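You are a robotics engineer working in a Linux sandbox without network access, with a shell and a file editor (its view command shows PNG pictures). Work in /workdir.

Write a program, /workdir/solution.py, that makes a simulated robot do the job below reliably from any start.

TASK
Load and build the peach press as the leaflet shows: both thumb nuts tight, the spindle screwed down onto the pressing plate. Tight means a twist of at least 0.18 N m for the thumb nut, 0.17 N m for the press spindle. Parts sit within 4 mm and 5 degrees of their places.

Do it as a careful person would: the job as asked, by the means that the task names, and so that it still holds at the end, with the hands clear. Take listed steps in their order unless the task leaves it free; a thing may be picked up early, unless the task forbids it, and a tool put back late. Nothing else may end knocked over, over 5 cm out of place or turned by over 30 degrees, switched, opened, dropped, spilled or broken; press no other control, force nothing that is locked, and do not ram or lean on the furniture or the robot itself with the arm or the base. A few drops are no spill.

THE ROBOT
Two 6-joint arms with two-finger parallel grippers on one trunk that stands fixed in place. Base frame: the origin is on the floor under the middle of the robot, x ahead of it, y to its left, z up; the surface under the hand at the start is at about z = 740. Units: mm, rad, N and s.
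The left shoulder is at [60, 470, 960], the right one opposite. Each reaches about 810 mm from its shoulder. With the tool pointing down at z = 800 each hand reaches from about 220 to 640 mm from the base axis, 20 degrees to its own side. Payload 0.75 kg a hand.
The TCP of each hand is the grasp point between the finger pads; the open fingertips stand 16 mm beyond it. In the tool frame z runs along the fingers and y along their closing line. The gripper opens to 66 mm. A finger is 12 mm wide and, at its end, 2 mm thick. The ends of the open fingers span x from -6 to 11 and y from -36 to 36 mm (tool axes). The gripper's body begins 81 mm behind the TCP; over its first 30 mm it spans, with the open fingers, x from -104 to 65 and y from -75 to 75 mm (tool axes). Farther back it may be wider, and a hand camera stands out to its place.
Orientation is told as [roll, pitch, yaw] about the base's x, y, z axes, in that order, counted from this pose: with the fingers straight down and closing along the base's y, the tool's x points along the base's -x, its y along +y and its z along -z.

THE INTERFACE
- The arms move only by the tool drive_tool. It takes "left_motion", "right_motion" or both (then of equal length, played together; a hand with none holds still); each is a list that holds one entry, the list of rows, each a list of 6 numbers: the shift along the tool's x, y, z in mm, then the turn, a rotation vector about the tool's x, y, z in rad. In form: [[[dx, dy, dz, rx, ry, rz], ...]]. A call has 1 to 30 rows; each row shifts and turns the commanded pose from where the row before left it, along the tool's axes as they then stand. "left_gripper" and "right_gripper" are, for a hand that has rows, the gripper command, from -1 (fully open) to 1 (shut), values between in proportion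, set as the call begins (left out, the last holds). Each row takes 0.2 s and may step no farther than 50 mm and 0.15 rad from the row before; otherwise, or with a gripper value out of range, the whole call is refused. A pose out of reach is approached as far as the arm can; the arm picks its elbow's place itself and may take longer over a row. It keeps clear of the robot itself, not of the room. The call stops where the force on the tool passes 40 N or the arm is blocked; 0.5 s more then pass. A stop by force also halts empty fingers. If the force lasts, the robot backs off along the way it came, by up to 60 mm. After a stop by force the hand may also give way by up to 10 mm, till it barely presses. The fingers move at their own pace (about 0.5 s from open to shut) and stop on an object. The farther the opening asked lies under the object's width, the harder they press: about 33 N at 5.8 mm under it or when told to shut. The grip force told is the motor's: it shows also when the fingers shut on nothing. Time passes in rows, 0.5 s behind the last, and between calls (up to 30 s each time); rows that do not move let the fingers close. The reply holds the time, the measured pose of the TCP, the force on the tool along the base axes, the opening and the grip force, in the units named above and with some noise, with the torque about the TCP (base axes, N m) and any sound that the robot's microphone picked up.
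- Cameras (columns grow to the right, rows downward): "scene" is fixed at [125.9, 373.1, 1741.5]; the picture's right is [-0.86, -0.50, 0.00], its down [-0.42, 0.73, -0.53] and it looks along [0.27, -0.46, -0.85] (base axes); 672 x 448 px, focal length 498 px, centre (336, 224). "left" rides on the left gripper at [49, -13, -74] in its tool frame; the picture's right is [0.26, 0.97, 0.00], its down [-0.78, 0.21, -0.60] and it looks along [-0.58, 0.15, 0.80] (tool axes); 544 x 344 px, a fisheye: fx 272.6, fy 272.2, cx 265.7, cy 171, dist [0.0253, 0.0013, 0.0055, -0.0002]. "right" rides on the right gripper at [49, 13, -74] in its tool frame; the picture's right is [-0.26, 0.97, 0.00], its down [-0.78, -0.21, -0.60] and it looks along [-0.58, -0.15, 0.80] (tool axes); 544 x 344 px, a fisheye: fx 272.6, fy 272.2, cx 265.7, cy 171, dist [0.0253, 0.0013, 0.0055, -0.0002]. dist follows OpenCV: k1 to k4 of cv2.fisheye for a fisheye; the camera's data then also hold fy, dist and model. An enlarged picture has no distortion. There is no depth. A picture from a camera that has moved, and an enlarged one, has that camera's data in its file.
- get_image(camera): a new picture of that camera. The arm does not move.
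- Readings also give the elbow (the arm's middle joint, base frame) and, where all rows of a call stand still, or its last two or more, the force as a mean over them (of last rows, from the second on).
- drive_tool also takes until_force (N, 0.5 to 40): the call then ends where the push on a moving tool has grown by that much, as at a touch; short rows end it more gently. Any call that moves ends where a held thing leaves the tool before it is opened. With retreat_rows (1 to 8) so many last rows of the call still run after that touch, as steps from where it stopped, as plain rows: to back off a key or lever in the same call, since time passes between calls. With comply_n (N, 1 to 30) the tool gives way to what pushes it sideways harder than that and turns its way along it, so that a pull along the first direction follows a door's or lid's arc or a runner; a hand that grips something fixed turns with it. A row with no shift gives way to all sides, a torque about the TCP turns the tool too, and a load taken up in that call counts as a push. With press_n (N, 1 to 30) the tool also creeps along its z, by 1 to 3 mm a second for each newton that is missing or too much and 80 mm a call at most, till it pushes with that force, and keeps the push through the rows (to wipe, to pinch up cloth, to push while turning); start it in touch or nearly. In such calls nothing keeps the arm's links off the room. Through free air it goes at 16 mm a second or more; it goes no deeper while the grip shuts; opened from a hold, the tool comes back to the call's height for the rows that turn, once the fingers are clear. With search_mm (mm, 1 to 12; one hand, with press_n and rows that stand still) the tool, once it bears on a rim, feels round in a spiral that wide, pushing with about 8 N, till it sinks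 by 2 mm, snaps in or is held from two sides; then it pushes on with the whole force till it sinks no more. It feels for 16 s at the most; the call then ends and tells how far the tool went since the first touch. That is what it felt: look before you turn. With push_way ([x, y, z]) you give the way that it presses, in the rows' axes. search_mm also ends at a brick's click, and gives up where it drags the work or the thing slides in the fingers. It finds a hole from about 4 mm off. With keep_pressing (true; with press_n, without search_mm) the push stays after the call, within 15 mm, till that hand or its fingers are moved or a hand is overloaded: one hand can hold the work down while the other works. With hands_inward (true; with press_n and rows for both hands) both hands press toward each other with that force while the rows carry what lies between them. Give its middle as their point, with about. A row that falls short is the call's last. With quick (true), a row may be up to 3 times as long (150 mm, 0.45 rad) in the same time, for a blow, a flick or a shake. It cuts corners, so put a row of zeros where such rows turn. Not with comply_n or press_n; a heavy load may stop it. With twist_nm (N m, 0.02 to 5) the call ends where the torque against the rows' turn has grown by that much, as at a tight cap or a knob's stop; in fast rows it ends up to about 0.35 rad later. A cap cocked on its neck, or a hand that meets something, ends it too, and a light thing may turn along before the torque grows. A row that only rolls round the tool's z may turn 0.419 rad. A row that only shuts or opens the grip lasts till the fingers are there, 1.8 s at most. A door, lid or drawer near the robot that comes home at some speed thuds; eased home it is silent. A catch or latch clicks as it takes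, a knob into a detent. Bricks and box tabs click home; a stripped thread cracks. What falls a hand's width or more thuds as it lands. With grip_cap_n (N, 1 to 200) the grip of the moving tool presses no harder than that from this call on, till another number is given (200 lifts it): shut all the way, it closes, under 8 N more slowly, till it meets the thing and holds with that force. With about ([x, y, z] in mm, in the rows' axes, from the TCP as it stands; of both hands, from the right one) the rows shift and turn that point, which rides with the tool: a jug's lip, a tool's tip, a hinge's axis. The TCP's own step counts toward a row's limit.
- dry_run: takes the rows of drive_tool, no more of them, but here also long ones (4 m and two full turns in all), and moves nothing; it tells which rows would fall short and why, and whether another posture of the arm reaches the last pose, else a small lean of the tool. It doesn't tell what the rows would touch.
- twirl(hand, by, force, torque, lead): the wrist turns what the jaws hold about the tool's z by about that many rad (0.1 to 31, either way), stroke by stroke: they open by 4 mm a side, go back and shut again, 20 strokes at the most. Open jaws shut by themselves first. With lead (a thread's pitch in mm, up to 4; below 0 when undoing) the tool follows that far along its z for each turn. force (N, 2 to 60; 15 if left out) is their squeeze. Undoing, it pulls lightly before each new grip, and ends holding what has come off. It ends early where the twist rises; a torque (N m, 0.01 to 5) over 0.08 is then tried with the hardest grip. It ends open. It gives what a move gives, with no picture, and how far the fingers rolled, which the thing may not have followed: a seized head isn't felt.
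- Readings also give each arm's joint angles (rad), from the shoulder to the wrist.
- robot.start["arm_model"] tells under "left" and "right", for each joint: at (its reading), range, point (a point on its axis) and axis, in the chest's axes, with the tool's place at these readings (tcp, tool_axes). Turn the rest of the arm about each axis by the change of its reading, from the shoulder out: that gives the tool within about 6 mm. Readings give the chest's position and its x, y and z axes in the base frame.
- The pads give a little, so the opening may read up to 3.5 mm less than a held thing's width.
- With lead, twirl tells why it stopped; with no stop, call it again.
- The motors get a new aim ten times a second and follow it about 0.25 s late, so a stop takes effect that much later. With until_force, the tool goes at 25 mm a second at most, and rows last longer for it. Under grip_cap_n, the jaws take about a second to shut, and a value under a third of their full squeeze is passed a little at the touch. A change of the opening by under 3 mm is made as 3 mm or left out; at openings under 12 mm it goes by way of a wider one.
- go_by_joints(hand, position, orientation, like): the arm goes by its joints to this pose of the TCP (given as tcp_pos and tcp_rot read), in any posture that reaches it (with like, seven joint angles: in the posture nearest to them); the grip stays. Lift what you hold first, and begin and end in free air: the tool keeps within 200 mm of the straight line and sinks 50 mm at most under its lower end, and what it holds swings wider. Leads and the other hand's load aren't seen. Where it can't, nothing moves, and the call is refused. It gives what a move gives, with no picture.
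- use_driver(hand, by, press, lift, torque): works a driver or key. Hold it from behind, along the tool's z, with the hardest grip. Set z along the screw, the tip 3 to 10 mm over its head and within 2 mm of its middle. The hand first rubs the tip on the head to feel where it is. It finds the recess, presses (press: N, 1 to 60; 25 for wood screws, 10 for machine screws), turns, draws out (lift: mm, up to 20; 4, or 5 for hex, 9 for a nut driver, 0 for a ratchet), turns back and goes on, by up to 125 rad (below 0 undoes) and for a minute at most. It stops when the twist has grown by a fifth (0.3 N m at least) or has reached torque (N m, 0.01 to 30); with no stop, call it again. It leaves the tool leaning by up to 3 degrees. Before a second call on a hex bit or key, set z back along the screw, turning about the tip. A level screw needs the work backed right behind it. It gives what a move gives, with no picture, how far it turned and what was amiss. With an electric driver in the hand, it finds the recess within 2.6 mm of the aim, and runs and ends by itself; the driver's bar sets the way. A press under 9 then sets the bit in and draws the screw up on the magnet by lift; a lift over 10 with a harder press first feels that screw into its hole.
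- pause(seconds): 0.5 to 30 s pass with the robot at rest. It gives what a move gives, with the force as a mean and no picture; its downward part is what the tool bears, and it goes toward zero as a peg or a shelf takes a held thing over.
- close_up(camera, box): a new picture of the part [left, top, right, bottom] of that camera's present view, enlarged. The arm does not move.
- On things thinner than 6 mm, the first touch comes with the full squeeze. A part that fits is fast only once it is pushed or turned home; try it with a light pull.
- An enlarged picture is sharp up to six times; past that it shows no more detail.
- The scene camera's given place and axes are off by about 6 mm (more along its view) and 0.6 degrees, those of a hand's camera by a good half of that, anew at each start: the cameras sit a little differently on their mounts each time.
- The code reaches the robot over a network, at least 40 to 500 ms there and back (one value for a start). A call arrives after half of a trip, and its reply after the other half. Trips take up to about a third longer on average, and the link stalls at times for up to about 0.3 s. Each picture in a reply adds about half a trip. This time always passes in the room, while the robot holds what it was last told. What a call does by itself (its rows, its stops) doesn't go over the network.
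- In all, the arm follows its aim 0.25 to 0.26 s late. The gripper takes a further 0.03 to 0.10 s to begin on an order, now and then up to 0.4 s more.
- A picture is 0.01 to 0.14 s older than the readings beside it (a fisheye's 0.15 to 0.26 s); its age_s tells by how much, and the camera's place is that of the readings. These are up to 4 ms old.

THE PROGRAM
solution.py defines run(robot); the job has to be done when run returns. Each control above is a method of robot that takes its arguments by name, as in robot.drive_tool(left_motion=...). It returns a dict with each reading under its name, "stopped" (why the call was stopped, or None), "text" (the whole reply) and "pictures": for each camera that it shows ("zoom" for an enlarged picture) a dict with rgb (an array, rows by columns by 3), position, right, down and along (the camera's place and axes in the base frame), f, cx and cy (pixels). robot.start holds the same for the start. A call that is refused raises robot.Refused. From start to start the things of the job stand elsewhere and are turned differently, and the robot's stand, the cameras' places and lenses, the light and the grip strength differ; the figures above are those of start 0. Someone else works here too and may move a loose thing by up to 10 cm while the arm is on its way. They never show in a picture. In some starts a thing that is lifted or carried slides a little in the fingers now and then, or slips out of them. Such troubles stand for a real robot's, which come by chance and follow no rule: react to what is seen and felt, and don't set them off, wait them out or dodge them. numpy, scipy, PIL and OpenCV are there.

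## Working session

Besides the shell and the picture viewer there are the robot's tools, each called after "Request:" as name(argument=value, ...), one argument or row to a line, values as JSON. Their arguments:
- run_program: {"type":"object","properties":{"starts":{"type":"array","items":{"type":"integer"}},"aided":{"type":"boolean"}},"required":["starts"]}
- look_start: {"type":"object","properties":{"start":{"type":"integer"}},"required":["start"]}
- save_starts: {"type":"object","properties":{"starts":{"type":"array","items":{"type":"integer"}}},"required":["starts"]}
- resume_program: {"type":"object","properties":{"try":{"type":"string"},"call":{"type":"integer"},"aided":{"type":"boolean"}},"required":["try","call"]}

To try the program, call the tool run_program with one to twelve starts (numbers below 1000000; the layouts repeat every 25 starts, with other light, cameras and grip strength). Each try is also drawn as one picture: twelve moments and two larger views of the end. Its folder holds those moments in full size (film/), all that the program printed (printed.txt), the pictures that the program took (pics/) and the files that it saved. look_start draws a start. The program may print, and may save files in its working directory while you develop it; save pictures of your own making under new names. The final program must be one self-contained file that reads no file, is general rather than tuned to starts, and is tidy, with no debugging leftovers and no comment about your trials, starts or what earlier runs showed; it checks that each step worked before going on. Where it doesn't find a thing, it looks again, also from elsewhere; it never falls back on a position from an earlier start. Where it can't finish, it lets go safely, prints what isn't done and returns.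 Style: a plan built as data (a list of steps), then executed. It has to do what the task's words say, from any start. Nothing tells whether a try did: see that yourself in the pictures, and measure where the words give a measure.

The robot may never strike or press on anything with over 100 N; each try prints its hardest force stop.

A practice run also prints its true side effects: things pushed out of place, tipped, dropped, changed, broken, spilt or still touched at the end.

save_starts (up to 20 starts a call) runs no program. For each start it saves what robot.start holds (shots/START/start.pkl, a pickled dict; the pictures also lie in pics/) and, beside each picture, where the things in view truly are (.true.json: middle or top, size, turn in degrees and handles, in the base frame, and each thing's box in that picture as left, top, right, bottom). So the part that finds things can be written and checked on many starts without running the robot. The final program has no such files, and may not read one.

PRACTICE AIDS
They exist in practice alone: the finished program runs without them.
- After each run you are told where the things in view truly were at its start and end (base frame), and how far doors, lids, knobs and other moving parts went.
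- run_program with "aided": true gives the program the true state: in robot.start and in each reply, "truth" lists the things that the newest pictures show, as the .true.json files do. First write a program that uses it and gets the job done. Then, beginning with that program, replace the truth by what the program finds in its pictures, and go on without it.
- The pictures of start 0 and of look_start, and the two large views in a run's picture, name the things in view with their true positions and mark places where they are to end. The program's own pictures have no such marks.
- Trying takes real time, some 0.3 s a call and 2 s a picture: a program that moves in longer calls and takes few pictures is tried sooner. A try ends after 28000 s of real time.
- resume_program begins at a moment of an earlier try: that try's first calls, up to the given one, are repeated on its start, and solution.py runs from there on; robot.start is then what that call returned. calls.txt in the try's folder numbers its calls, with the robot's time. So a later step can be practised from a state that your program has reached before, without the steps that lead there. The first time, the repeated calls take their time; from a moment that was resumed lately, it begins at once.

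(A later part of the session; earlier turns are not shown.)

```bash
cd /workdir && cat src/i_job.py src/h_builder.py
```

```text
# ---------------------------------------------------------------- the job

MOST_MISHAPS = 12


class Job:
    def __init__(self, robot):
        self.arms = [Arm(robot, side) for side in SHOULDERS]
        self.room = Room(self.arms, [Thing(name, shape) for name, shape in THINGS])
        self.named = {thing.name: thing for thing in self.room.things}
        self.base = self.named['press base']
        self.scout, self.press = Scout(self.arms, self.room, self.base), Press(self.base, self.room)
        self.hands = Hands(self.arms, self.room, self.scout)
        self.mishaps = 0

    def look_around(self):
        """Calibrates the arms on the press base and finds everything on the table."""
        for arm in self.arms:
            self.room.park(arm)
        views, stations = [], list(SURVEYS)
        while not self.scout.find(self.base, views, spread=[12, 12, 12, 0.05, 0.05, 0.08]):
            if not stations:
                raise Trouble('the press base is nowhere to be seen')
            views += self.scout.survey(stations.pop(0))
        for arm in self.arms:
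            self.scout.calibrate(arm)
        while missing := self.scout.find_all(views):
            if not stations:
                raise Trouble('not found: ' + ', '.join(thing.name for thing in missing))
            views += self.scout.survey(stations.pop(0))
        for thing in self.room.things:
            self.room.bed(thing)
        self.scout.find_table_edges(views)
        self.room.floor = TABLE

    def place_base(self):
        """Pulls the base to where the arms can work on it, after clearing its way."""
        hauler = Hauler(self.hands, self.base)
        for _ in range(10):
            pull = hauler.next_pull()
            if pull is None:
                return
            post, target, things, arm, wrist = pull
            if things:
                way = [Thing('', BASE, pose) for trail in TRAILS for pose in pulled(self.base.pose, post, target[None], trail)[0]]
                self.careful(things[0], self.hands.set_aside, things[0], keep_clear=way)
            else:
                self.careful(self.base, hauler.pull, post, target, arm, wrist)

    def careful(self, thing, action, *details, **options):
        """Carries out an action with a thing; after a mishap it frees the hands, looks again and gives False."""
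        try:
            return action(*details, **options)
        except Trouble as trouble:
            print(f'{thing.name}: {trouble}')
            self.mishaps += 1
            if self.mishaps > MOST_MISHAPS or isinstance(trouble, Stuck):
                raise
            try:
                for arm in self.arms:
                    self.hands.free(arm)
            except Slipped as slip:
                print(f'{thing.name}: {slip}')
            if isinstance(trouble, OutOfReach):
                self.place_base()
            else:
                self.scout.search(thing)
            return False

    def bring_over(self, arm, seat):
        """Holds the part over its seat and measures both; gives the goal."""
        thing = arm.held
        goal = self.hands.hover(arm, self.press.mouth(seat), seat.entry)
        for _ in range(4):
            if self.hands.measure_load(arm) < seat.match:
                seat.match -= 0.1
                raise Trouble(f'the {thing.name} cannot be made out in the fingers')
            if not self.press.measure(arm.look(carry(goal, around(75, 0))), [thing]):
                self.scout.search(self.base)
                self.room.make_way(arm)
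                goal = self.hands.hover(arm, self.press.mouth(seat), seat.entry)
                continue
            goal = aligned(self.press.mouth(seat), thing.pose, thing.shape)
            above = shift(z=seat.entry + HOVER) @ goal
            error = step_of(invert(above) @ thing.pose)
            if length(error[:2]) < 5 and length(error[3:]) < 4 * DEG:
                return goal
            arm.straight(above @ invert(arm.in_hand), 8)
        raise Trouble(f'the {thing.name} could not be lined up with its place')

    def set_in(self, arm, seat):
        """Lowers the held part into its seat, feeling round it if need be, and lets go."""
        thing, grips = arm.held, arm.grips
        for aside in np.vstack([np.zeros((2, 3)), around(1.2, 0, 4)]):
            goal = self.bring_over(arm, seat)
            if self.hands.lower(arm, shift(*aside) @ goal, seat.entry) < 2 and not self.hands.has_slid(arm):
                break
            print(f'{thing.name}: it does not go down, trying again')
            arm.straight(shift(z=seat.entry + HOVER) @ goal @ invert(arm.in_hand), 8)
        else:
            raise Trouble(f'the {thing.name} does not go into its place')
        if seat.loose:
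            goal = aligned(self.press.place(seat), goal, thing.shape)
            arm.settle(shift(z=grips.drop) @ goal, arm.in_hand, across=0.7, upright=1.2, spin=0.2, tries=6)
            self.press.draw_in(seat)
        self.hands.let_go(arm, grips.release)

    def is_seated(self, arm, seat):
        thing = seat.thing
        view = arm.look(np.vstack([extent(thing, 8), carry(self.press.place(seat), around(70, 0))]))
        self.press.measure(view, [thing])
        goal = aligned(self.press.place(seat), thing.pose, thing.shape)
        seen = refit(view, thing.shape, goal, [2, 2, 1.5, 0.025, 0.025, 0.02], [6, 6, 6, 0.2, 0.2, 0.1], [self.base])
        if seen.near_merit < 0.45:
            thing.fallen = True
            self.scout.search(thing)
            return False
        thing.pose, thing.seen_from = seen.pose, view.eye
        height, sight = (invert(goal) @ seen.pose)[2, 3], unit(thing.middle - view.eye)
        if -6 < height < 3:
            thing.pose = shift(*-sight * height * sight[2] / (sight[2] ** 2 + 0.06)) @ seen.pose
            error = step_of(invert(aligned(goal, thing.pose, thing.shape)) @ thing.pose)
            if length(error[:2]) < seat.leeway and length(error[3:]) < 3.5 * DEG:
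                return True
        print(f'{thing.name}: it does not sit well, taking it up again')
        seat.leeway = max(seat.leeway, min(seat.leeway + 0.5, 3.2))
        return False

    def try_seat(self, seat):
        thing = seat.thing
        put_costs = self.hands.put_costs(thing, self.press.mouth(seat), seat.entry) + GRIPS[thing.shape].sight_costs
        if not np.isfinite(put_costs).any():
            raise OutOfReach('its place is out of reach')
        if not np.isfinite(self.hands.pick_costs(thing).min(1) + put_costs).any():
            self.hands.set_aside(thing, put_costs)
            return False
        arm = self.hands.pick(thing, put_costs)
        if arm is None:
            return False
        self.set_in(arm, seat)
        return self.is_seated(arm, seat)

    def seat_part(self, name, guides=(), **place):
        thing = self.named[name]
        seat = Seat(thing, guides=[self.named[other] for other in guides], **place)
        if not any(self.careful(thing, self.try_seat, seat) for _ in range(12)):
            raise Trouble(f'the {name} could not be put in its place')
        self.press.add(thing)

    def try_screwing(self, thing, thread):
        """Screws a seated part down; tells whether it got tight."""
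        self.press.remove(thing)
        try:
            screwing = Screwing(self.hands, self.press, thing, thread)
            twist = screwing.run()
        finally:
            self.press.add(thing)
        if twist < thread.twist:
            raise Trouble(f'the {thing.name} is not tight yet')
        if screwing.left_to_go() > 3.5:
            raise Stuck(f'the {thing.name} is stuck {screwing.left_to_go():.0f} mm over its seat')
        print(f'{thing.name}: tight at {twist:.2f} N m')
        return True

    def screw_part(self, name, thread, **seat):
        thing = self.named[name]
        self.seat_part(name, **seat)
        for _ in range(5):
            if self.careful(self.base, self.try_screwing, thing, thread):
                return
            if not self.is_on_thread(thing):
                self.press.remove(thing)
                thing.fallen = True
                self.scout.search(thing)
                self.seat_part(name, **seat)
        raise Trouble(f'the {name} does not get tight')

    def is_on_thread(self, thing):
        pose = self.base.pose @ self.press.seated[thing]
        views = (self.scout.look_down_on(arm, pose[:3, 3], 0, 40) for arm in self.scout.nearest_first(pose[:3, 3]))
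        view = next(filter(None, views), None)
        return not view or fit(view, thing.shape, pose, [3, 3, 4, 0.02, 0.02, 0]).near_merit > 0.4

    def stand_clear(self):
        for arm in self.arms:
            self.hands.free(arm)
            self.room.park(arm)


THINGS = [('press base', BASE), ('leaflet', LEAFLET), ('cross bar', BAR), ('first peach ring', RING),
          ('second peach ring', RING), ('press spindle', SPINDLE), ('juice pan', PAN), ('drain plate', DRAIN),
          ('divider plate', DIVIDER), ('pressing plate', PRESSER), ('plate board', BOARD), ('fruit dish', DISH),
          ('first thumb nut', NUT), ('second thumb nut', NUT), ('press sleeve', SLEEVE), ('spindle rest', REST)]

PAN_FLOOR, BAR_TOP = RECESS_FLOOR + 4, POST_TOP + 16
NUT_THREAD = Thread(pitch=1.25, grasp=20, home=BAR_TOP, twist=0.18)
SPINDLE_THREAD = Thread(pitch=1.7, grasp=73, home=PAN_FLOOR + 84, twist=0.17)
PLAN = [
    ('look over the table', Job.look_around, {}),
    ('bring the base within reach', Job.place_base, {}),
    ('juice pan into the base', Job.seat_part, dict(name='juice pan', z=RECESS_FLOOR, entry=5, leeway=2.8)),
    ('drain plate onto the pin', Job.seat_part,
     dict(name='drain plate', z=PAN_FLOOR, guides=['juice pan'], entry=7, loose=True)),
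    ('first peach ring', Job.seat_part, dict(name='first peach ring', z=PAN_FLOOR + 8)),
    ('divider plate', Job.seat_part, dict(name='divider plate', z=PAN_FLOOR + 24)),
    ('second peach ring', Job.seat_part, dict(name='second peach ring', z=PAN_FLOOR + 29)),
    ('sleeve over the stack', Job.seat_part,
     dict(name='press sleeve', z=PAN_FLOOR, guides=['drain plate', 'divider plate'], entry=45, loose=True, leeway=2.5)),
    ('pressing plate into the sleeve', Job.seat_part,
     dict(name='pressing plate', z=PAN_FLOOR + 45, guides=['press sleeve'], entry=21, loose=True, leeway=2.5)),
    ('cross bar onto the studs', Job.seat_part, dict(name='cross bar', z=POST_TOP, entry=STUD_TOP - POST_TOP, leeway=3)),
    ('first thumb nut, tight', Job.screw_part,
     dict(name='first thumb nut', z=STUD_TOP - 4.5, x=POST_X, entry=4.5, leeway=3, thread=NUT_THREAD)),
    ('second thumb nut, tight', Job.screw_part,
     dict(name='second thumb nut', z=STUD_TOP - 4.5, x=-POST_X, entry=4.5, leeway=3, thread=NUT_THREAD)),
    ('spindle down onto the pressing plate, tight', Job.screw_part,
     dict(name='press spindle', z=BAR_TOP - 21, guides=['cross bar'], entry=21, leeway=5,
          thread=SPINDLE_THREAD)),
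    ('hands clear', Job.stand_clear, {}),
]


def run(robot):
    job = Job(robot)
    for number, (title, action, details) in enumerate(PLAN):
        try:
            action(job, **details)
        except (Trouble, robot.Refused) as trouble:
            print(f'Stopped: {trouble}. Not done: ' + '; '.join(step[0] for step in PLAN[number:]))
            with suppress(Trouble, robot.Refused):
                job.stand_clear()
            return

# ---------------------------------------------------------------- handling the parts

HOVER = 22.0
GRAZE = 1.5


@dataclass
class Seat:
    """Where a part belongs on the press base."""
    thing: Thing
    z: float
    x: float = 0.0
    guides: tuple = ()      # the seated parts with which it has to be lined up on its way down
    entry: float = 0.0      # how far above the seat the part can first touch something
    loose: bool = False     # its guides have play, and are drawn to the middle with it
    leeway: float = 2.2     # how far aside it may seem to be; more where its place centres it
    match: float = 0.5      # how clearly it has to be seen in the fingers


class Hands:
    """Picks things up and puts them down."""

    def __init__(self, arms, room, scout):
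        self.arms, self.room, self.scout = arms, room, scout
        self.taken_from = None

    def costs(self, thing, pose, grips, opening, rise, graze=0.0):
        """The cost of working at a thing in a pose, by arm, turn of the thing and grip."""
        tools = pose @ likenesses(thing.shape)[:, None] @ grips.tools
        return np.array([work_costs(self.room, arm, [thing], tools, opening, rise, graze) for arm in self.arms])

    def pick_costs(self, thing, grips=None):
        grips = grips or GRIPS[thing.shape]
        return self.costs(thing, thing.pose, grips, grips.opening, 25, GRAZE) + grips.costs

    def put_costs(self, thing, goal, entry):
        grips = GRIPS[thing.shape]
        return self.costs(thing, shift(z=grips.drop) @ goal, grips, grips.release, entry + HOVER).min(1)

    def recheck(self, arm, thing):
        """Looks at a thing from where the arm is and corrects its pose; tells whether it is still there."""
        view, shape = arm.look(extent(thing, 16)), thing.shape
        seen = refit(view, shape, thing.pose, doubt(shape, 3, max(shape.wobble, 0.04 * thing.fallen)),
                     doubt(shape, 9, max(shape.wobble, 0.1)), self.room.others(thing))
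        if seen.near_merit > 0.5:
            thing.pose, thing.seen_from = seen.pose, view.eye
            self.room.bed(thing)
        return seen.near_merit > 0.5

    def free_spots(self, thing, keep_clear):
        """Poses in which a thing could lie on the table well clear of all else, the nearest first."""
        shape = thing.shape
        rest = min(shape.rests, key=lambda pose: pose[2, 3])
        headings = np.arange(0, shape.symmetry or 2 * np.pi * (lean(rest) > 0.1) + 0.1, 30 * DEG)
        x, y, yaw = grid(np.arange(self.room.front + 30, 680, 35), np.arange(self.room.right + 80, 560, 35), headings)
        poses = shift(x, y, TABLE) @ turn('z', yaw) @ rest
        points = carry(poses, shape.creases[::len(shape.creases) // 30, 0])
        gaps = np.minimum(points[..., 0] - self.room.front, points[..., 1] - self.room.right - 40).min(1)
        for other in self.room.others(thing) + list(keep_clear):
            near = length(poses[:, :3, 3] - other.middle) < other.shape.radius + 2 * shape.radius + 40
            gaps[near] = np.minimum(gaps[near], other.distance(points[near]).min(1))
        poses = poses[gaps > 28]
        return poses[np.argsort(length(poses[:, :3, 3] - thing.middle))]

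    def best_spot(self, thing, first_costs, later_costs, keep_clear):
        """The free spot to which a thing can be taken, and from which it can be taken on, at the least cost."""
        grips, spots = GRIPS[thing.shape], self.free_spots(thing, keep_clear)
        spots, later = spots[::len(spots) // 250 + 1], later_costs + grips.costs

        def total(put, take):
            return (first_costs + put).min((-1, -2)) + (later + take).min((-1, -2))
< truncated lines 306-549 >
...height == drop else 2, 2 * spin, tries=3)
                reached = (arm.tool() @ arm.in_hand - goal)[2, 3]
                if reached < height + (1.5 if height == drop else 3):
                    break
            else:
                break
        return reached - drop


class Press:
    """The press as it grows: each seated part becomes a piece of the base's shape."""

    def __init__(self, base, room):
        self.base, self.room, self.seated = base, room, {}

    def mouth(self, seat):
        """The seat, lined up with its guides."""
        middle = np.mean([self.seated[thing][:2, 3] for thing in seat.guides] or [[seat.x, 0]], 0)
        return self.base.pose @ shift(*middle, seat.z)

    def place(self, seat):
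        return self.base.pose @ shift(seat.x, 0, seat.z) if seat.loose else self.mouth(seat)

    def draw_in(self, seat):
        """Takes note that the guides of a seat have come along to the middle."""
        for thing in seat.guides:
            self.seated[thing][:2, 3] /= max(length(self.seated[thing][:2, 3]), 1)
        self.reshape()

    def measure(self, view, others):
        """Corrects the press's pose from a view; tells whether the view shows it."""
        places = []
        for spread in ([2, 2, 1.2, 0.006, 0.006, 0.015], [9, 9, 2, 0.01, 0.01, 0.08]):
            seen = fit(view, self.base.shape, on_table(self.base.pose), spread, others)
            confirmed = any(length(seen.pose[:3, 3] - place) < 2 for place in places)
            places.append(seen.pose[:3, 3])
            if seen.edges > (0.33 if confirmed else 0.45):
                self.base.pose = seen.pose
                return True
        return False

    def add(self, thing):
        self.seated[thing] = invert(self.base.pose) @ thing.pose
        self.room.things.remove(thing)
        self.reshape()

    def remove(self, thing):
        thing.pose = self.base.pose @ self.seated.pop(thing)
        self.room.things.append(thing)
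        self.reshape()

    def reshape(self):
        self.base.shape = Shape(BASE.solids + [Placed(thing.shape, pose) for thing, pose in self.seated.items()],
                                paints=BASE.paints, symmetry=BASE.symmetry)


# ---------------------------------------------------------------- bringing the base within reach

PULL_HEIGHT = 50.0
TRAILS = np.array([170.0, 250.0, 400.0])    # a pulled base swings round behind its post like a trailer this long


def pulled(pose, post, targets, trail, stages=9):
    """The poses that the base goes through while a post is pulled straight to each target."""
    start = carry(pose, np.array([[post, 0, 0]]))[0, :2]
    ways = (targets - start)[:, None] * np.linspace(0, 1, stages)[:, None]
    yaw = heading(pose[:3, 0])
    aside = wrap(yaw + np.pi * (post < 0) - heading(ways[:, -1:]))
    yaws = yaw - aside + 2 * np.arctan(np.tan(aside / 2) * np.exp(-length(ways) / trail))
    return shift(*np.moveaxis(start + ways, -1, 0), TABLE) @ turn('z', yaws) @ shift(-post)


class Hauler:
    """Pulls the base by a post to where the arms can work on it."""

    def __init__(self, hands, base):
        self.hands, self.room, self.arms, self.base = hands, hands.room, hands.arms, base

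    def awkwardness(self, poses):
        """How badly the base would stand: the nuts and spindle need an upright hand, the parts an arm on their side."""
        shoulders = np.array([arm.shoulder[:2] for arm in self.arms])
        screws = carry(poses, spots((*POSTS, 0), [0], 0))[..., None, :2]
        far = length(screws - shoulders)
        cost = (np.maximum(far.min(-1) - 515, 0) / 32) ** 2 + 30 * np.maximum(far.min(-1) - 560, 0).clip(0, 100) ** 0.5
        cost = cost.sum(-1)
        for thing in self.room.others():
            if thing.shape in GRIPS:
                fetch, screwed = length(thing.middle[:2] - shoulders), thing.shape is NUT
                put = far[..., :2, :].max(-2) + 110 if screwed else far[..., 2, :]
                direct = (np.maximum(np.maximum(put, fetch * (fetch > 690)) - 610, 0) / 110) ** 2 + 9 * (put > 675) + 9 * (fetch > 720)
                cost = cost + np.minimum(direct.min(-1), 2.5)
        corners = carry(poses, spots((-100, 100), (-65, 65), 0))
        return cost + np.maximum(self.room.front + 12 - corners[..., 0].min(-1), 0)

    def in_the_way(self, thing, poses):
        """Whether the base would come too close to a thing on each of these ways."""
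        points = carry(thing.pose, thing.shape.creases[::len(thing.shape.creases) // 40, 0])

        def gap(frames):
            local = np.abs(carry(invert(frames), points[points[:, 2] < TABLE + 160]))
            return corner_distance(local[..., 0] - 100, local[..., 1] - 65).min(-1)

        needed = np.minimum(gap(self.base.pose) - 2 + 25 * np.linspace(0, 1, poses.shape[-3]), 14)
        return (gap(poses) < needed).any((0, -1))

    def pulls(self):
        """All pulls as (cost, post, target, things in the way), the cheapest first."""
        targets = np.array(grid(np.arange(180, 640, 18.0), np.arange(-380, 380, 18.0))).T
        options = []
        for post in POSTS:
            poses = np.array([pulled(self.base.pose, post, targets, trail) for trail in TRAILS])
            ends = self.awkwardness(poses[:, :, -1])
            costs = (ends.max(0) + ends[1]) / 2 + length(poses[1, :, -1, :3, 3] - self.base.pose[:3, 3]) / 200
            costs += np.abs(wrap(heading(poses[0, :, -1, :3, 0]) - heading(poses[2, :, -1, :3, 0]))) * 2
            chosen = np.flatnonzero(costs < self.awkwardness(self.base.pose))
            hit = {thing: self.in_the_way(thing, poses[:, chosen]) for thing in self.room.others(self.base)}
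            for number, index in enumerate(chosen):
                things = [thing for thing in hit if hit[thing][number]]
                if all(thing.shape in GRIPS for thing in things):
                    options.append((costs[index] + 1.5 * len(things), post, targets[index], things))
        return sorted(options, key=lambda option: option[0])

    def grip_for(self, post, target, left_out):
        """The arm and the tool pose that can hold the post all along the pull, with a finger behind it; or None."""
        start = self.base.pose
        way = unit(target - carry(start, np.array([[post, 0, 0]]))[0, :2])
        stages = pulled(start, post, target[None] + 10 * way, TRAILS[1], 4)[0]
        places = carry(stages, np.array([[post, 0, PULL_HEIGHT - 8]]))[:, 0]
        turns = pointing(*grid(np.arange(0, 360, 10) * DEG, np.array([34, 42, 52]) * DEG, [0, np.pi])) @ shift(-2, 0, -2)
        square = np.abs(turns[:, :2, 1] @ way)
        costs = np.tile(np.where(square > 0.78, 40 * (1 - square), np.inf), (len(self.arms), 1))
        for self.base.pose, place in zip(stages, places):
            for side, arm in enumerate(self.arms):
                open_ways = np.isfinite(costs[side])
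                costs[side, open_ways] += work_costs(self.room, arm, left_out, shift(*place) @ turns[open_ways], 44, 0)
        self.base.pose = start
        side, best = np.unravel_index(costs.argmin(), costs.shape)
        return (self.arms[side], turns[best]) if np.isfinite(costs.min()) else None

    def next_pull(self):
        """The best pull that an arm can make, or None if the base stands well enough."""
        now = self.awkwardness(self.base.pose)
        for cost, post, target, things in self.pulls()[:150:3]:
            grip = cost < now - 1.5 and self.grip_for(post, target, things)
            if grip:
                return post, target, things, *grip
        return None

    def pull(self, post, target, arm, wrist):
        def holding():
            return shift(*carry(self.base.pose, np.array([[post, 0, PULL_HEIGHT]]))[0]) @ wrist

        self.room.make_way(arm)
        self.room.travel(arm, arm.solve(holding() @ shift(z=-STAND_OFF)))
        expected = holding()
        if not self.find_base(arm, 3) or length(holding()[:3, 3] - expected[:3, 3]) > 8:
            return
        arm.grip(44)
        arm.straight(holding() @ shift(z=-15), 10)
        arm.settle(holding(), across=1.5, upright=2.5, spin=3 * DEG, tries=5)
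        arm.grip(0)
        if 11 < arm.opening < 19:
            start, sag = arm.tool(), arm.sag.copy()
            origin = reached = carry(self.base.pose, np.array([[post, 0, 0]]))[0, :2]
            for lead in (10, 14, 18, 22, 26, 30):
                if (target - reached) @ unit(target - origin) < 3 or arm.opening < 11:
                    break
                arm.straight(shift(*target - origin + lead * unit(target - reached)) @ start, 9)
                arm.sag, reached = sag.copy(), origin + (arm.tool() - start)[:2, 3]
            arm.relax()
            self.base.pose = pulled(self.base.pose, post, reached[None], TRAILS[1])[0, -1]
        self.hands.let_go(arm, 44)
        self.hands.scout.search(self.base, lost=False)

    def find_base(self, arm, across):
        seen = fit(arm.look(extent(self.base, 10)), self.base.shape, self.base.pose, doubt(self.base.shape, across))
        if seen.edges > 0.5:
            self.base.pose = on_table(seen.pose)
        else:
            self.hands.scout.search(self.base)
        return seen.edges > 0.5


# ---------------------------------------------------------------- threads

ROLLS = np.linspace(-2.8, 2.8, 41)


@dataclass
class Thread:
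    pitch: float
    grasp: float    # the height of the grasp point over the foot of the turned thing
    home: float     # the height of that foot over the table when it has run down
    twist: float    # the torque that counts as tight


class Screwing:
    """Turns a nut or the spindle down its thread, stroke by stroke, with the hand upright over it."""

    def __init__(self, hands, press, thing, thread):
        self.hands, self.room, self.press, self.thing, self.thread = hands, hands.room, press, thing, thread
        self.opening = min(GRIPS[thing.shape].width + 14, OPEN)
        cost, self.arm, self.first, self.last = min(map(self.stroke_of, hands.arms), key=lambda way: way[0])
        if not np.isfinite(cost):
            raise OutOfReach(f'no arm can turn the {thing.name} where the press stands')

    def posture(self, arm, roll, above=0.0):
        joints = arm.solve(shift(*self.thing.pose[:3, 3] + [0, 0, self.thread.grasp + above]) @ DOWN)
        return np.where(np.arange(6) == 5, np.asarray(roll)[..., None], joints)

    def stroke_of(self, arm):
        """The longest stroke that an arm has room for: its cost, the arm, and the rolls at its ends."""
        postures = self.posture(arm, ROLLS)
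        free = self.room.clearance(arm, postures, self.opening, [self.thing, self.press.base]) > 10
        runs = np.split(np.arange(len(ROLLS)), np.flatnonzero(np.diff(free)) + 1)
        run = max(runs, key=lambda run: free[run].sum())
        cost = reach_costs(arm, arm.tool(self.posture(arm, 0.0)), 0) + (20 / len(run) if free[run[0]] else np.inf)
        return cost, arm, ROLLS[run[0]], ROLLS[run[-1]]

    def left_to_go(self):
        return (invert(self.press.base.pose) @ self.thing.pose)[2, 3] - self.thread.home

    def measure(self, across, view=None):
        """Corrects the pose of the turned thing from a picture; tells whether that shows it."""
        view = view or self.arm.look(extent(self.thing, 9 + 4 * across))
        level = shift(*self.thing.pose[:3, 3]) @ turn('z', heading(self.thing.pose[:3, 0]))
        seen = fit(view, self.thing.shape, level, [across, across, 2.5, 0.02, 0.02, 0], [self.press.base])
        if seen.near_merit > 0.45:
            self.thing.pose = seen.pose
        return seen.near_merit > 0.45

    def centre(self, roll, above=0.0):
        self.arm.settle(self.arm.tool(self.posture(self.arm, roll, above)), across=0.9, upright=1.2, spin=0.2, tries=5)

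    def approach(self):
        """Brings the open fingers round the thing; False where it or the press is not seen in its place."""
        arm, thing = self.arm, self.thing
        self.room.make_way(arm)
        self.room.travel(arm, self.posture(arm, self.first, STAND_OFF - 15))
        arm.grip(OPEN)
        view, on_base = arm.look(extent(thing, 45)), invert(self.press.base.pose) @ thing.pose
        if not self.press.measure(view, [thing]):
            return False
        thing.pose = self.press.base.pose @ on_base
        if not self.measure(3, view):
            return False
        self.centre(self.first, 20)
        return arm.straight(arm.tool(self.posture(arm, self.first, 2)), 8)

    def stroke(self):
        """Runs the thing down with a moderate grip; tells whether it met its seat."""
        arm, start = self.arm, self.arm.joints[5]
        arm.grip(0, 16)
        arm.straight(shift(z=-1) @ arm.tool())
        feed = self.thread.pitch * (self.last - start) / (2 * np.pi)
        seated = not arm.roll(self.last - start, feed, 0.4 if self.left_to_go() > 1.5 * feed + 1 else 0.14, twist_nm=0.12)
        arm.grip(self.opening)
        self.thing.pose = shift(z=-self.thread.pitch * (arm.joints[5] - start) / (2 * np.pi)) @ self.thing.pose
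        return seated

    def tighten(self):
        """Turns on in small steps with the hardest grip; gives the torque that the thing withstood.

        The pads slip over the facets of a knurl, so the steps go on until they have met a corner.
        """
        arm = self.arm
        arm.roll(0.1)
        friction = np.mean([arm.twist() for _ in range(4) if arm.roll(0.01)])
        arm.grip(0)
        twists = [0.0]
        while len(twists) < 28 and np.mean(twists[-2:]) < self.thread.twist + 0.18 and arm.roll(0.025):
            twists.append(arm.twist() - friction)
        arm.grip(self.opening)
        return np.convolve(twists, [0.5, 0.5]).max()

    def wind_back(self):
        """Rolls the open hand back for the next stroke, centred on the thing and with the fingertips over the bar."""
        arm = self.arm
        if not arm.aim_known:
            arm.take_aim()
            self.measure(3)
        offset = (invert(self.thing.pose) @ arm.tool())[:3, 3] - [0, 0, self.thread.grasp]
        if offset[2] < -1.5 or length(offset[:2]) > 3:
            self.centre(arm.joints[5], 1)
        arm.roll(self.first - arm.aim[5])
        return self.measure(1) or self.measure(4)

    def run(self):
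        """Gives the torque that was reached; it breaks off where the thing is not seen in its place."""
        if not self.approach():
            return 0.0
        seated, twists = False, [0.0]
        for _ in range(int(12 * 5.6 / (self.last - self.first)) + 4):
            self.centre(self.first)
            if seated:
                twists.append(self.tighten())
                seated = twists[-1] > 0.14
            else:
                seated = self.stroke()
            if twists[-1] > self.thread.twist + 0.12 or len(twists) > 5 or not self.wind_back():
                break
        self.hands.let_go(self.arm, self.opening)
        return max(twists)
```

```bash
cd /workdir && sed -n 70,320p src/h_builder.py
```

```text
        def total(put, take):
            return (first_costs + put).min((-1, -2)) + (later + take).min((-1, -2))

        rough = np.full((len(spots), *first_costs.shape), np.inf)
        for side, arm in enumerate(self.arms):
            ways = np.isfinite(first_costs[side]) | (later[side] < later.min() + 1.5)
            if ways.any():
                tools = spots[:, None, None] @ likenesses(thing.shape)[::1 if thing.shape.symmetry else 2, None] @ grips.tools[ways]
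                rough[:, side, ways] = reach_costs(arm, tools, 25).min(1)
        detours = length(spots[:, :3, 3] - thing.middle) / 250
        choices = []
        for index in np.argsort(total(rough, rough) + detours)[:10 if np.isfinite(first_costs).any() else 0]:
            put = self.put_costs(thing, shift(z=grips.overhang) @ spots[index], 0)
            take = self.costs(thing, spots[index], grips, grips.opening, 25).min(1)
            choices.append((total(put, take) + detours[index], spots[index], put))
        return min(choices, key=lambda choice: choice[0], default=(np.inf, None, None))

    def set_aside(self, thing, later_costs=None, keep_clear=()):
        """Moves a thing to a free spot on the table; tells whether it got there."""
        grips = GRIPS[thing.shape]
        if later_costs is None:
            later_costs = np.zeros((len(self.arms), len(grips.tools)))
        cost, spot, put_costs = self.best_spot(thing, self.pick_costs(thing).min(1), later_costs, keep_clear)
        if np.isfinite(cost):
            arm = self.pick(thing, put_costs)
        else:
            choices = [grips] + [odd for shape, odd in ODD_GRIPS if shape is thing.shape and thing.fallen]
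            usable = [choice for choice in choices if np.isfinite(self.pick_costs(thing, choice)).any()]
            if not usable:
                return self.uncover(thing, keep_clear)
            arm = self.pick(thing, np.zeros((len(self.arms), 1)), usable[-1])
            if arm:
                self.measure_load(arm)
                first_costs = np.array([grips.costs + (np.inf if other is arm else 0) for other in self.arms])
                _, spot, put_costs = self.best_spot(thing, first_costs, later_costs, keep_clear)
                arm = self.hand_over(arm, put_costs)
        if arm:
            self.put_down(arm, spot)
        return bool(arm)

    def meeting(self, giver, taker, later_costs):
        """The giver's posture and the taker's grip for passing the held thing in the air between the arms."""
        thing, grips = giver.held, GRIPS[giver.held.shape]
        x, y, z, *angles = grid([380, 460], [-100, 0, 100], [950, 1030], np.arange(0, 360, 30) * DEG,
                                np.array([45, 65, 85]) * DEG, np.arange(0, 360, 45) * DEG)
        tools = shift(x, y, z) @ pointing(*angles)
        costs = reach_costs(giver, tools, 0) + (z - 950) / 200
        tools, costs = tools[costs < 2], costs[costs < 2]
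        costs += 20 * (self.room.clearance(giver, giver.solve(tools)) < 25)
        best = (np.inf, None, None)
        for grip, later in zip(grips.tools, later_costs + grips.costs):
            for turned in likenesses(thing.shape) if later < best[0] else ():
                totals = later + costs + strain(taker.solve(tools @ giver.in_hand @ turned @ grip))
                tool = tools[totals.argmin()]
                if totals.min() < best[0]:
                    taking = tool @ giver.in_hand @ turned @ grip
                    with self.room.minding(giver, giver.solve(tool)):
                        gap = min(self.room.clearance(taker, work_postures(taker, taking, 0), opening, [thing]).min()
                                  for opening in (grips.width, grips.opening))
                    total = totals.min() + reach_costs(taker, taking, 0) + (15 / gap if gap > 2 else np.inf)
                    best = min(best, (total, giver.solve(tool), turned @ grip), key=lambda way: way[0])
        if best[1] is None:
            raise Trouble(f'the {thing.name} cannot be passed to the other hand')
        return best[1:]

    def hand_over(self, giver, later_costs):
        """Passes the held thing to the other hand, which takes it by a grip that suits what comes later."""
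        thing, side = giver.held, 1 - self.arms.index(giver)
        taker = self.arms[side]
        posture, grip = self.meeting(giver, taker, later_costs[side])
        self.room.travel(giver, posture)
        self.measure_load(giver)
        with self.room.minding(giver, giver.joints):
            self.room.travel(taker, taker.solve(thing.pose @ grip @ shift(z=-STAND_OFF)))
            taker.grip(OPEN)
            seen = fit(taker.look(extent(thing, 16)), thing.shape, thing.pose, [2.5] * 3 + [0.03] * 3,
                       self.room.things[-1:])
            thing.pose = aligned(seen.pose, thing.pose, thing.shape) if seen.near_merit > 0.45 else thing.pose
            if not self.grasp(taker, thing, GRIPS[thing.shape], thing.pose @ grip):
                self.room.park(taker)
                raise Trouble(f'the {taker.side} hand got no hold of the {thing.name}')
        self.let_go(giver, giver.grips.release)
        with self.room.minding(taker, taker.joints):
            self.room.park(giver)
        self.measure_load(taker)
        return taker

    def put_down(self, arm, spot):
        thing, grips = arm.held, arm.grips
        goal = self.hover(arm, shift(z=grips.overhang) @ spot, 0)
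        self.measure_load(arm)
        self.lower(arm, aligned(goal, thing.pose, thing.shape), 0, exact=False)
        self.let_go(arm, grips.release)
        thing.pose = shift(z=-grips.drop - grips.overhang) @ thing.pose
        if not self.recheck(arm, thing):
            thing.fallen = True
            self.scout.search(thing)

    def free(self, arm):
        """Lays what an arm holds on the nearest spot that will do or back where it lay, and opens the hand."""
        if arm.held:
            thing, lifted = arm.held, shift(z=arm.grips.overhang)
            thing.pose = arm.tool() @ arm.in_hand
            spots = [*self.free_spots(thing, ())[:200:2], self.taken_from]
            costs = [self.hold_costs(arm, lifted @ spot, 0).min() + 10 * (spot is self.taken_from) for spot in spots]
            self.put_down(arm, spots[np.argmin(costs)])
        arm.grip(OPEN)

    def uncover(self, thing, keep_clear):
        """Sets aside the neighbour that keeps the fingers from a thing."""
        neighbours = [other for other in self.room.others(thing) if other.shape in GRIPS]
        for other in sorted(neighbours, key=lambda other: other.distance(thing.middle))[:3]:
            pose, other.pose = other.pose, None
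            freed = np.isfinite(self.pick_costs(thing)).any()
            other.pose = pose
            if freed and np.isfinite(self.pick_costs(other)).any() and not np.isfinite(self.pick_costs(thing)).any():
                self.set_aside(other, keep_clear=[*keep_clear, Thing('', Shape([Round((70, 0), (70, 30))]), on_table(thing.pose))])
                return False
        return self.rake(thing)

    def rakes(self, thing):
        """The ways to drag a thing by one of its holes toward a shoulder, as (cost, arm, tool pose, pull)."""
        points = carry(thing.pose, thing.shape.creases[::4, 0])
        for arm, hole, aside, far in product(self.arms, HOLES.get(thing.shape, ()), (0, 0.4, -0.4), (75, 45)):
            hole = carry(thing.pose, hole[None])[0]
            azimuth = heading(hole - arm.shoulder) + aside
            pulls = shift(*carry(turn('z', azimuth), spots(np.linspace(0, -far, 4), [0], 0)).T)
            tools = shift(*hole) @ pointing(azimuth, np.arange(20, 50, 7) * DEG) @ shift(-8, 0, -16)
            costs = work_costs(self.room, arm, [thing], pulls[:, None] @ tools, 0, 0).max(0)
            gaps = np.array([other.distance(carry(pulls, points)).min(1) for other in self.room.others(thing)])
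            pushed = (gaps[:, 1:].min(1) < np.minimum(gaps[:, 0] - 2, 3)).sum()
            yield costs.min() + abs(aside) + 100 / far + 8 * pushed, arm, tools[costs.argmin()], pulls[-1]

    def rake(self, thing):
        """Drags a thing that can't be gripped where it lies, with the shut fingertips in one of its holes."""
        cost, arm, tool, pull = min(self.rakes(thing), key=lambda way: way[0], default=[np.inf] * 4)
        if not np.isfinite(cost):
            raise Trouble(f'the {thing.name} is out of reach')
        self.room.make_way(arm)
        self.room.travel(arm, arm.solve(tool @ shift(z=-STAND_OFF)))
        expected = thing.pose
        if self.recheck(arm, thing):
            tool = shift(*thing.middle - carry(expected, thing.shape.middle[None])[0]) @ tool
            arm.grip(0)
            arm.straight(shift(z=10) @ tool, 8)
            arm.settle(shift(z=4) @ tool, across=1.2, upright=2, tries=6)
            sag = arm.sag.copy()
            for goal in (shift(z=-12) @ tool, shift(z=-12) @ pull @ tool, shift(z=30) @ pull @ tool):
                arm.straight(goal, 7)
                arm.sag = sag.copy()
            arm.grip(OPEN)
            thing.pose = pull @ thing.pose
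        self.scout.search(thing, lost=False)
        return False

    def pick(self, thing, later_costs, grips=None):
        """Takes hold of a thing with the arm and grip that suit what comes later; gives the arm, or None."""
        grips = grips or GRIPS[thing.shape]
        costs = self.pick_costs(thing, grips) + later_costs[:, None]
        side, turned, way = np.unravel_index(costs.argmin(), costs.shape)
        arm, grip = self.arms[side], likenesses(thing.shape)[turned] @ grips.tools[way]
        self.room.make_way(arm)
        self.room.travel(arm, arm.solve(thing.pose @ grip @ shift(z=-STAND_OFF)))
        arm.grip(OPEN)
        expected = thing.pose
        if not self.recheck(arm, thing):
            self.scout.search(thing)
            return None
        tool = aligned(thing.pose, expected, thing.shape) @ grip
        change = step_of(invert(expected @ grip) @ tool)
        if (length(change[:3]) > 10 or length(change[3:]) > 0.12
                or not np.isfinite(work_costs(self.room, arm, [thing], tool[None], grips.opening, 25, GRAZE)[0])):
            return None
        if not self.grasp(arm, thing, grips, tool):
            return None
        self.taken_from = thing.pose
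        arm.straight(shift(z=25) @ arm.tool(), 8)
        return arm

    def grasp(self, arm, thing, grips, tool):
        """Moves in from where the hand stands off and shuts the fingers; tells whether they hold the thing."""
        arm.grip(grips.opening)
        arm.straight(tool @ shift(z=-22), 10)
        arm.settle(tool @ shift(z=-20), across=0.8, upright=2.5, tries=5)
        arm.settle(tool @ shift(z=-9), across=1.0, upright=2.0, tries=4)
        arm.settle(tool, across=0.7, upright=0.7, tries=8)
        if length(arm.tool()[:3, 3] - tool[:3, 3]) < 2.5:
            arm.grip(0, grips.squeeze)
            if -5 < arm.opening - grips.width < 4:
                arm.held, arm.in_hand, arm.grips = thing, invert(arm.tool()) @ thing.pose, grips
                return True
        print(f'{thing.name}: no hold, trying again')
        self.let_go(arm, grips.opening)
        return False

    def let_go(self, arm, opening):
        if arm.held:
            arm.drop()
        arm.grip(opening)
        arm.straight(arm.tool() @ shift(z=-STAND_OFF), 8)
        arm.grip(OPEN)

    def hold_costs(self, arm, goal, entry):
        """The cost of putting what the arm holds at a goal, for each of its turns."""
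        grips = arm.grips
        tools = shift(z=grips.drop) @ goal @ likenesses(arm.held.shape) @ invert(arm.in_hand)
        return work_costs(self.room, arm, [arm.held], tools, grips.release, entry + HOVER, graze=6)

    def hover(self, arm, goal, entry):
        """Brings what the arm holds over a goal, turned as suits the arm."""
        costs = self.hold_costs(arm, goal, entry)
        if not np.isfinite(costs.min()):
            raise Trouble(f'the {arm.held.name} cannot be put down there as it is held')
        goal = goal @ likenesses(arm.held.shape)[costs.argmin()]
        self.room.travel(arm, arm.solve(shift(z=entry + HOVER) @ goal @ invert(arm.in_hand)))
        return goal

    def measure_load(self, arm):
        """Finds how the held thing lies in the fingers; gives how well that matches the picture."""
        thing = arm.held
        thing.pose = arm.tool() @ arm.in_hand
        view = arm.look(extent(thing, 10))
        if arm.opening < arm.grips.width - 8:
            raise Slipped(f'the {arm.drop(fallen=True).name} is gone from the fingers')
        seen = fit_held(view, thing.shape, view.tool @ arm.in_hand, [self.scout.base])
        if seen.edges > 0.48:
            arm.in_hand = invert(view.tool) @ seen.pose
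        thing.pose = view.tool @ arm.in_hand
        return seen.edges

    def has_slid(self, arm):
        """Whether the held thing lies otherwise in the fingers than it last did."""
        before, points = arm.in_hand, arm.held.shape.creases[::5, 0]
        self.measure_load(arm)
        return length(carry(aligned(arm.in_hand, before, arm.held.shape), points) - carry(before, points)).max() > 3

    def lower(self, arm, goal, entry, exact=True):
        """Lowers the held thing to where it can be let go; gives by how much it stays above that."""
        drop, slack = arm.grips.drop, 1 if exact else 4
        spin = 0.35 * DEG if arm.held.shape.symmetry and exact else 5 * DEG
        first = max(entry + 2.5, drop + 4)
        arm.straight(shift(z=first + 5) @ goal @ invert(arm.in_hand), 8)
        arm.settle(shift(z=first) @ goal, arm.in_hand, across=0.55 * slack, spin=spin, tries=12)
        for height in np.linspace(first, drop, int((first - drop) / 6) + 2)[1:]:
            for _ in range(2):
                arm.settle(shift(z=height) @ goal, arm.in_hand, 0.9 * slack, 0.8 if height == drop else 2, 2 * spin, tries=3)
                reached = (arm.tool() @ arm.in_hand - goal)[2, 3]
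                if reached < height + (1.5 if height == drop else 3):
                    break
            else:
```

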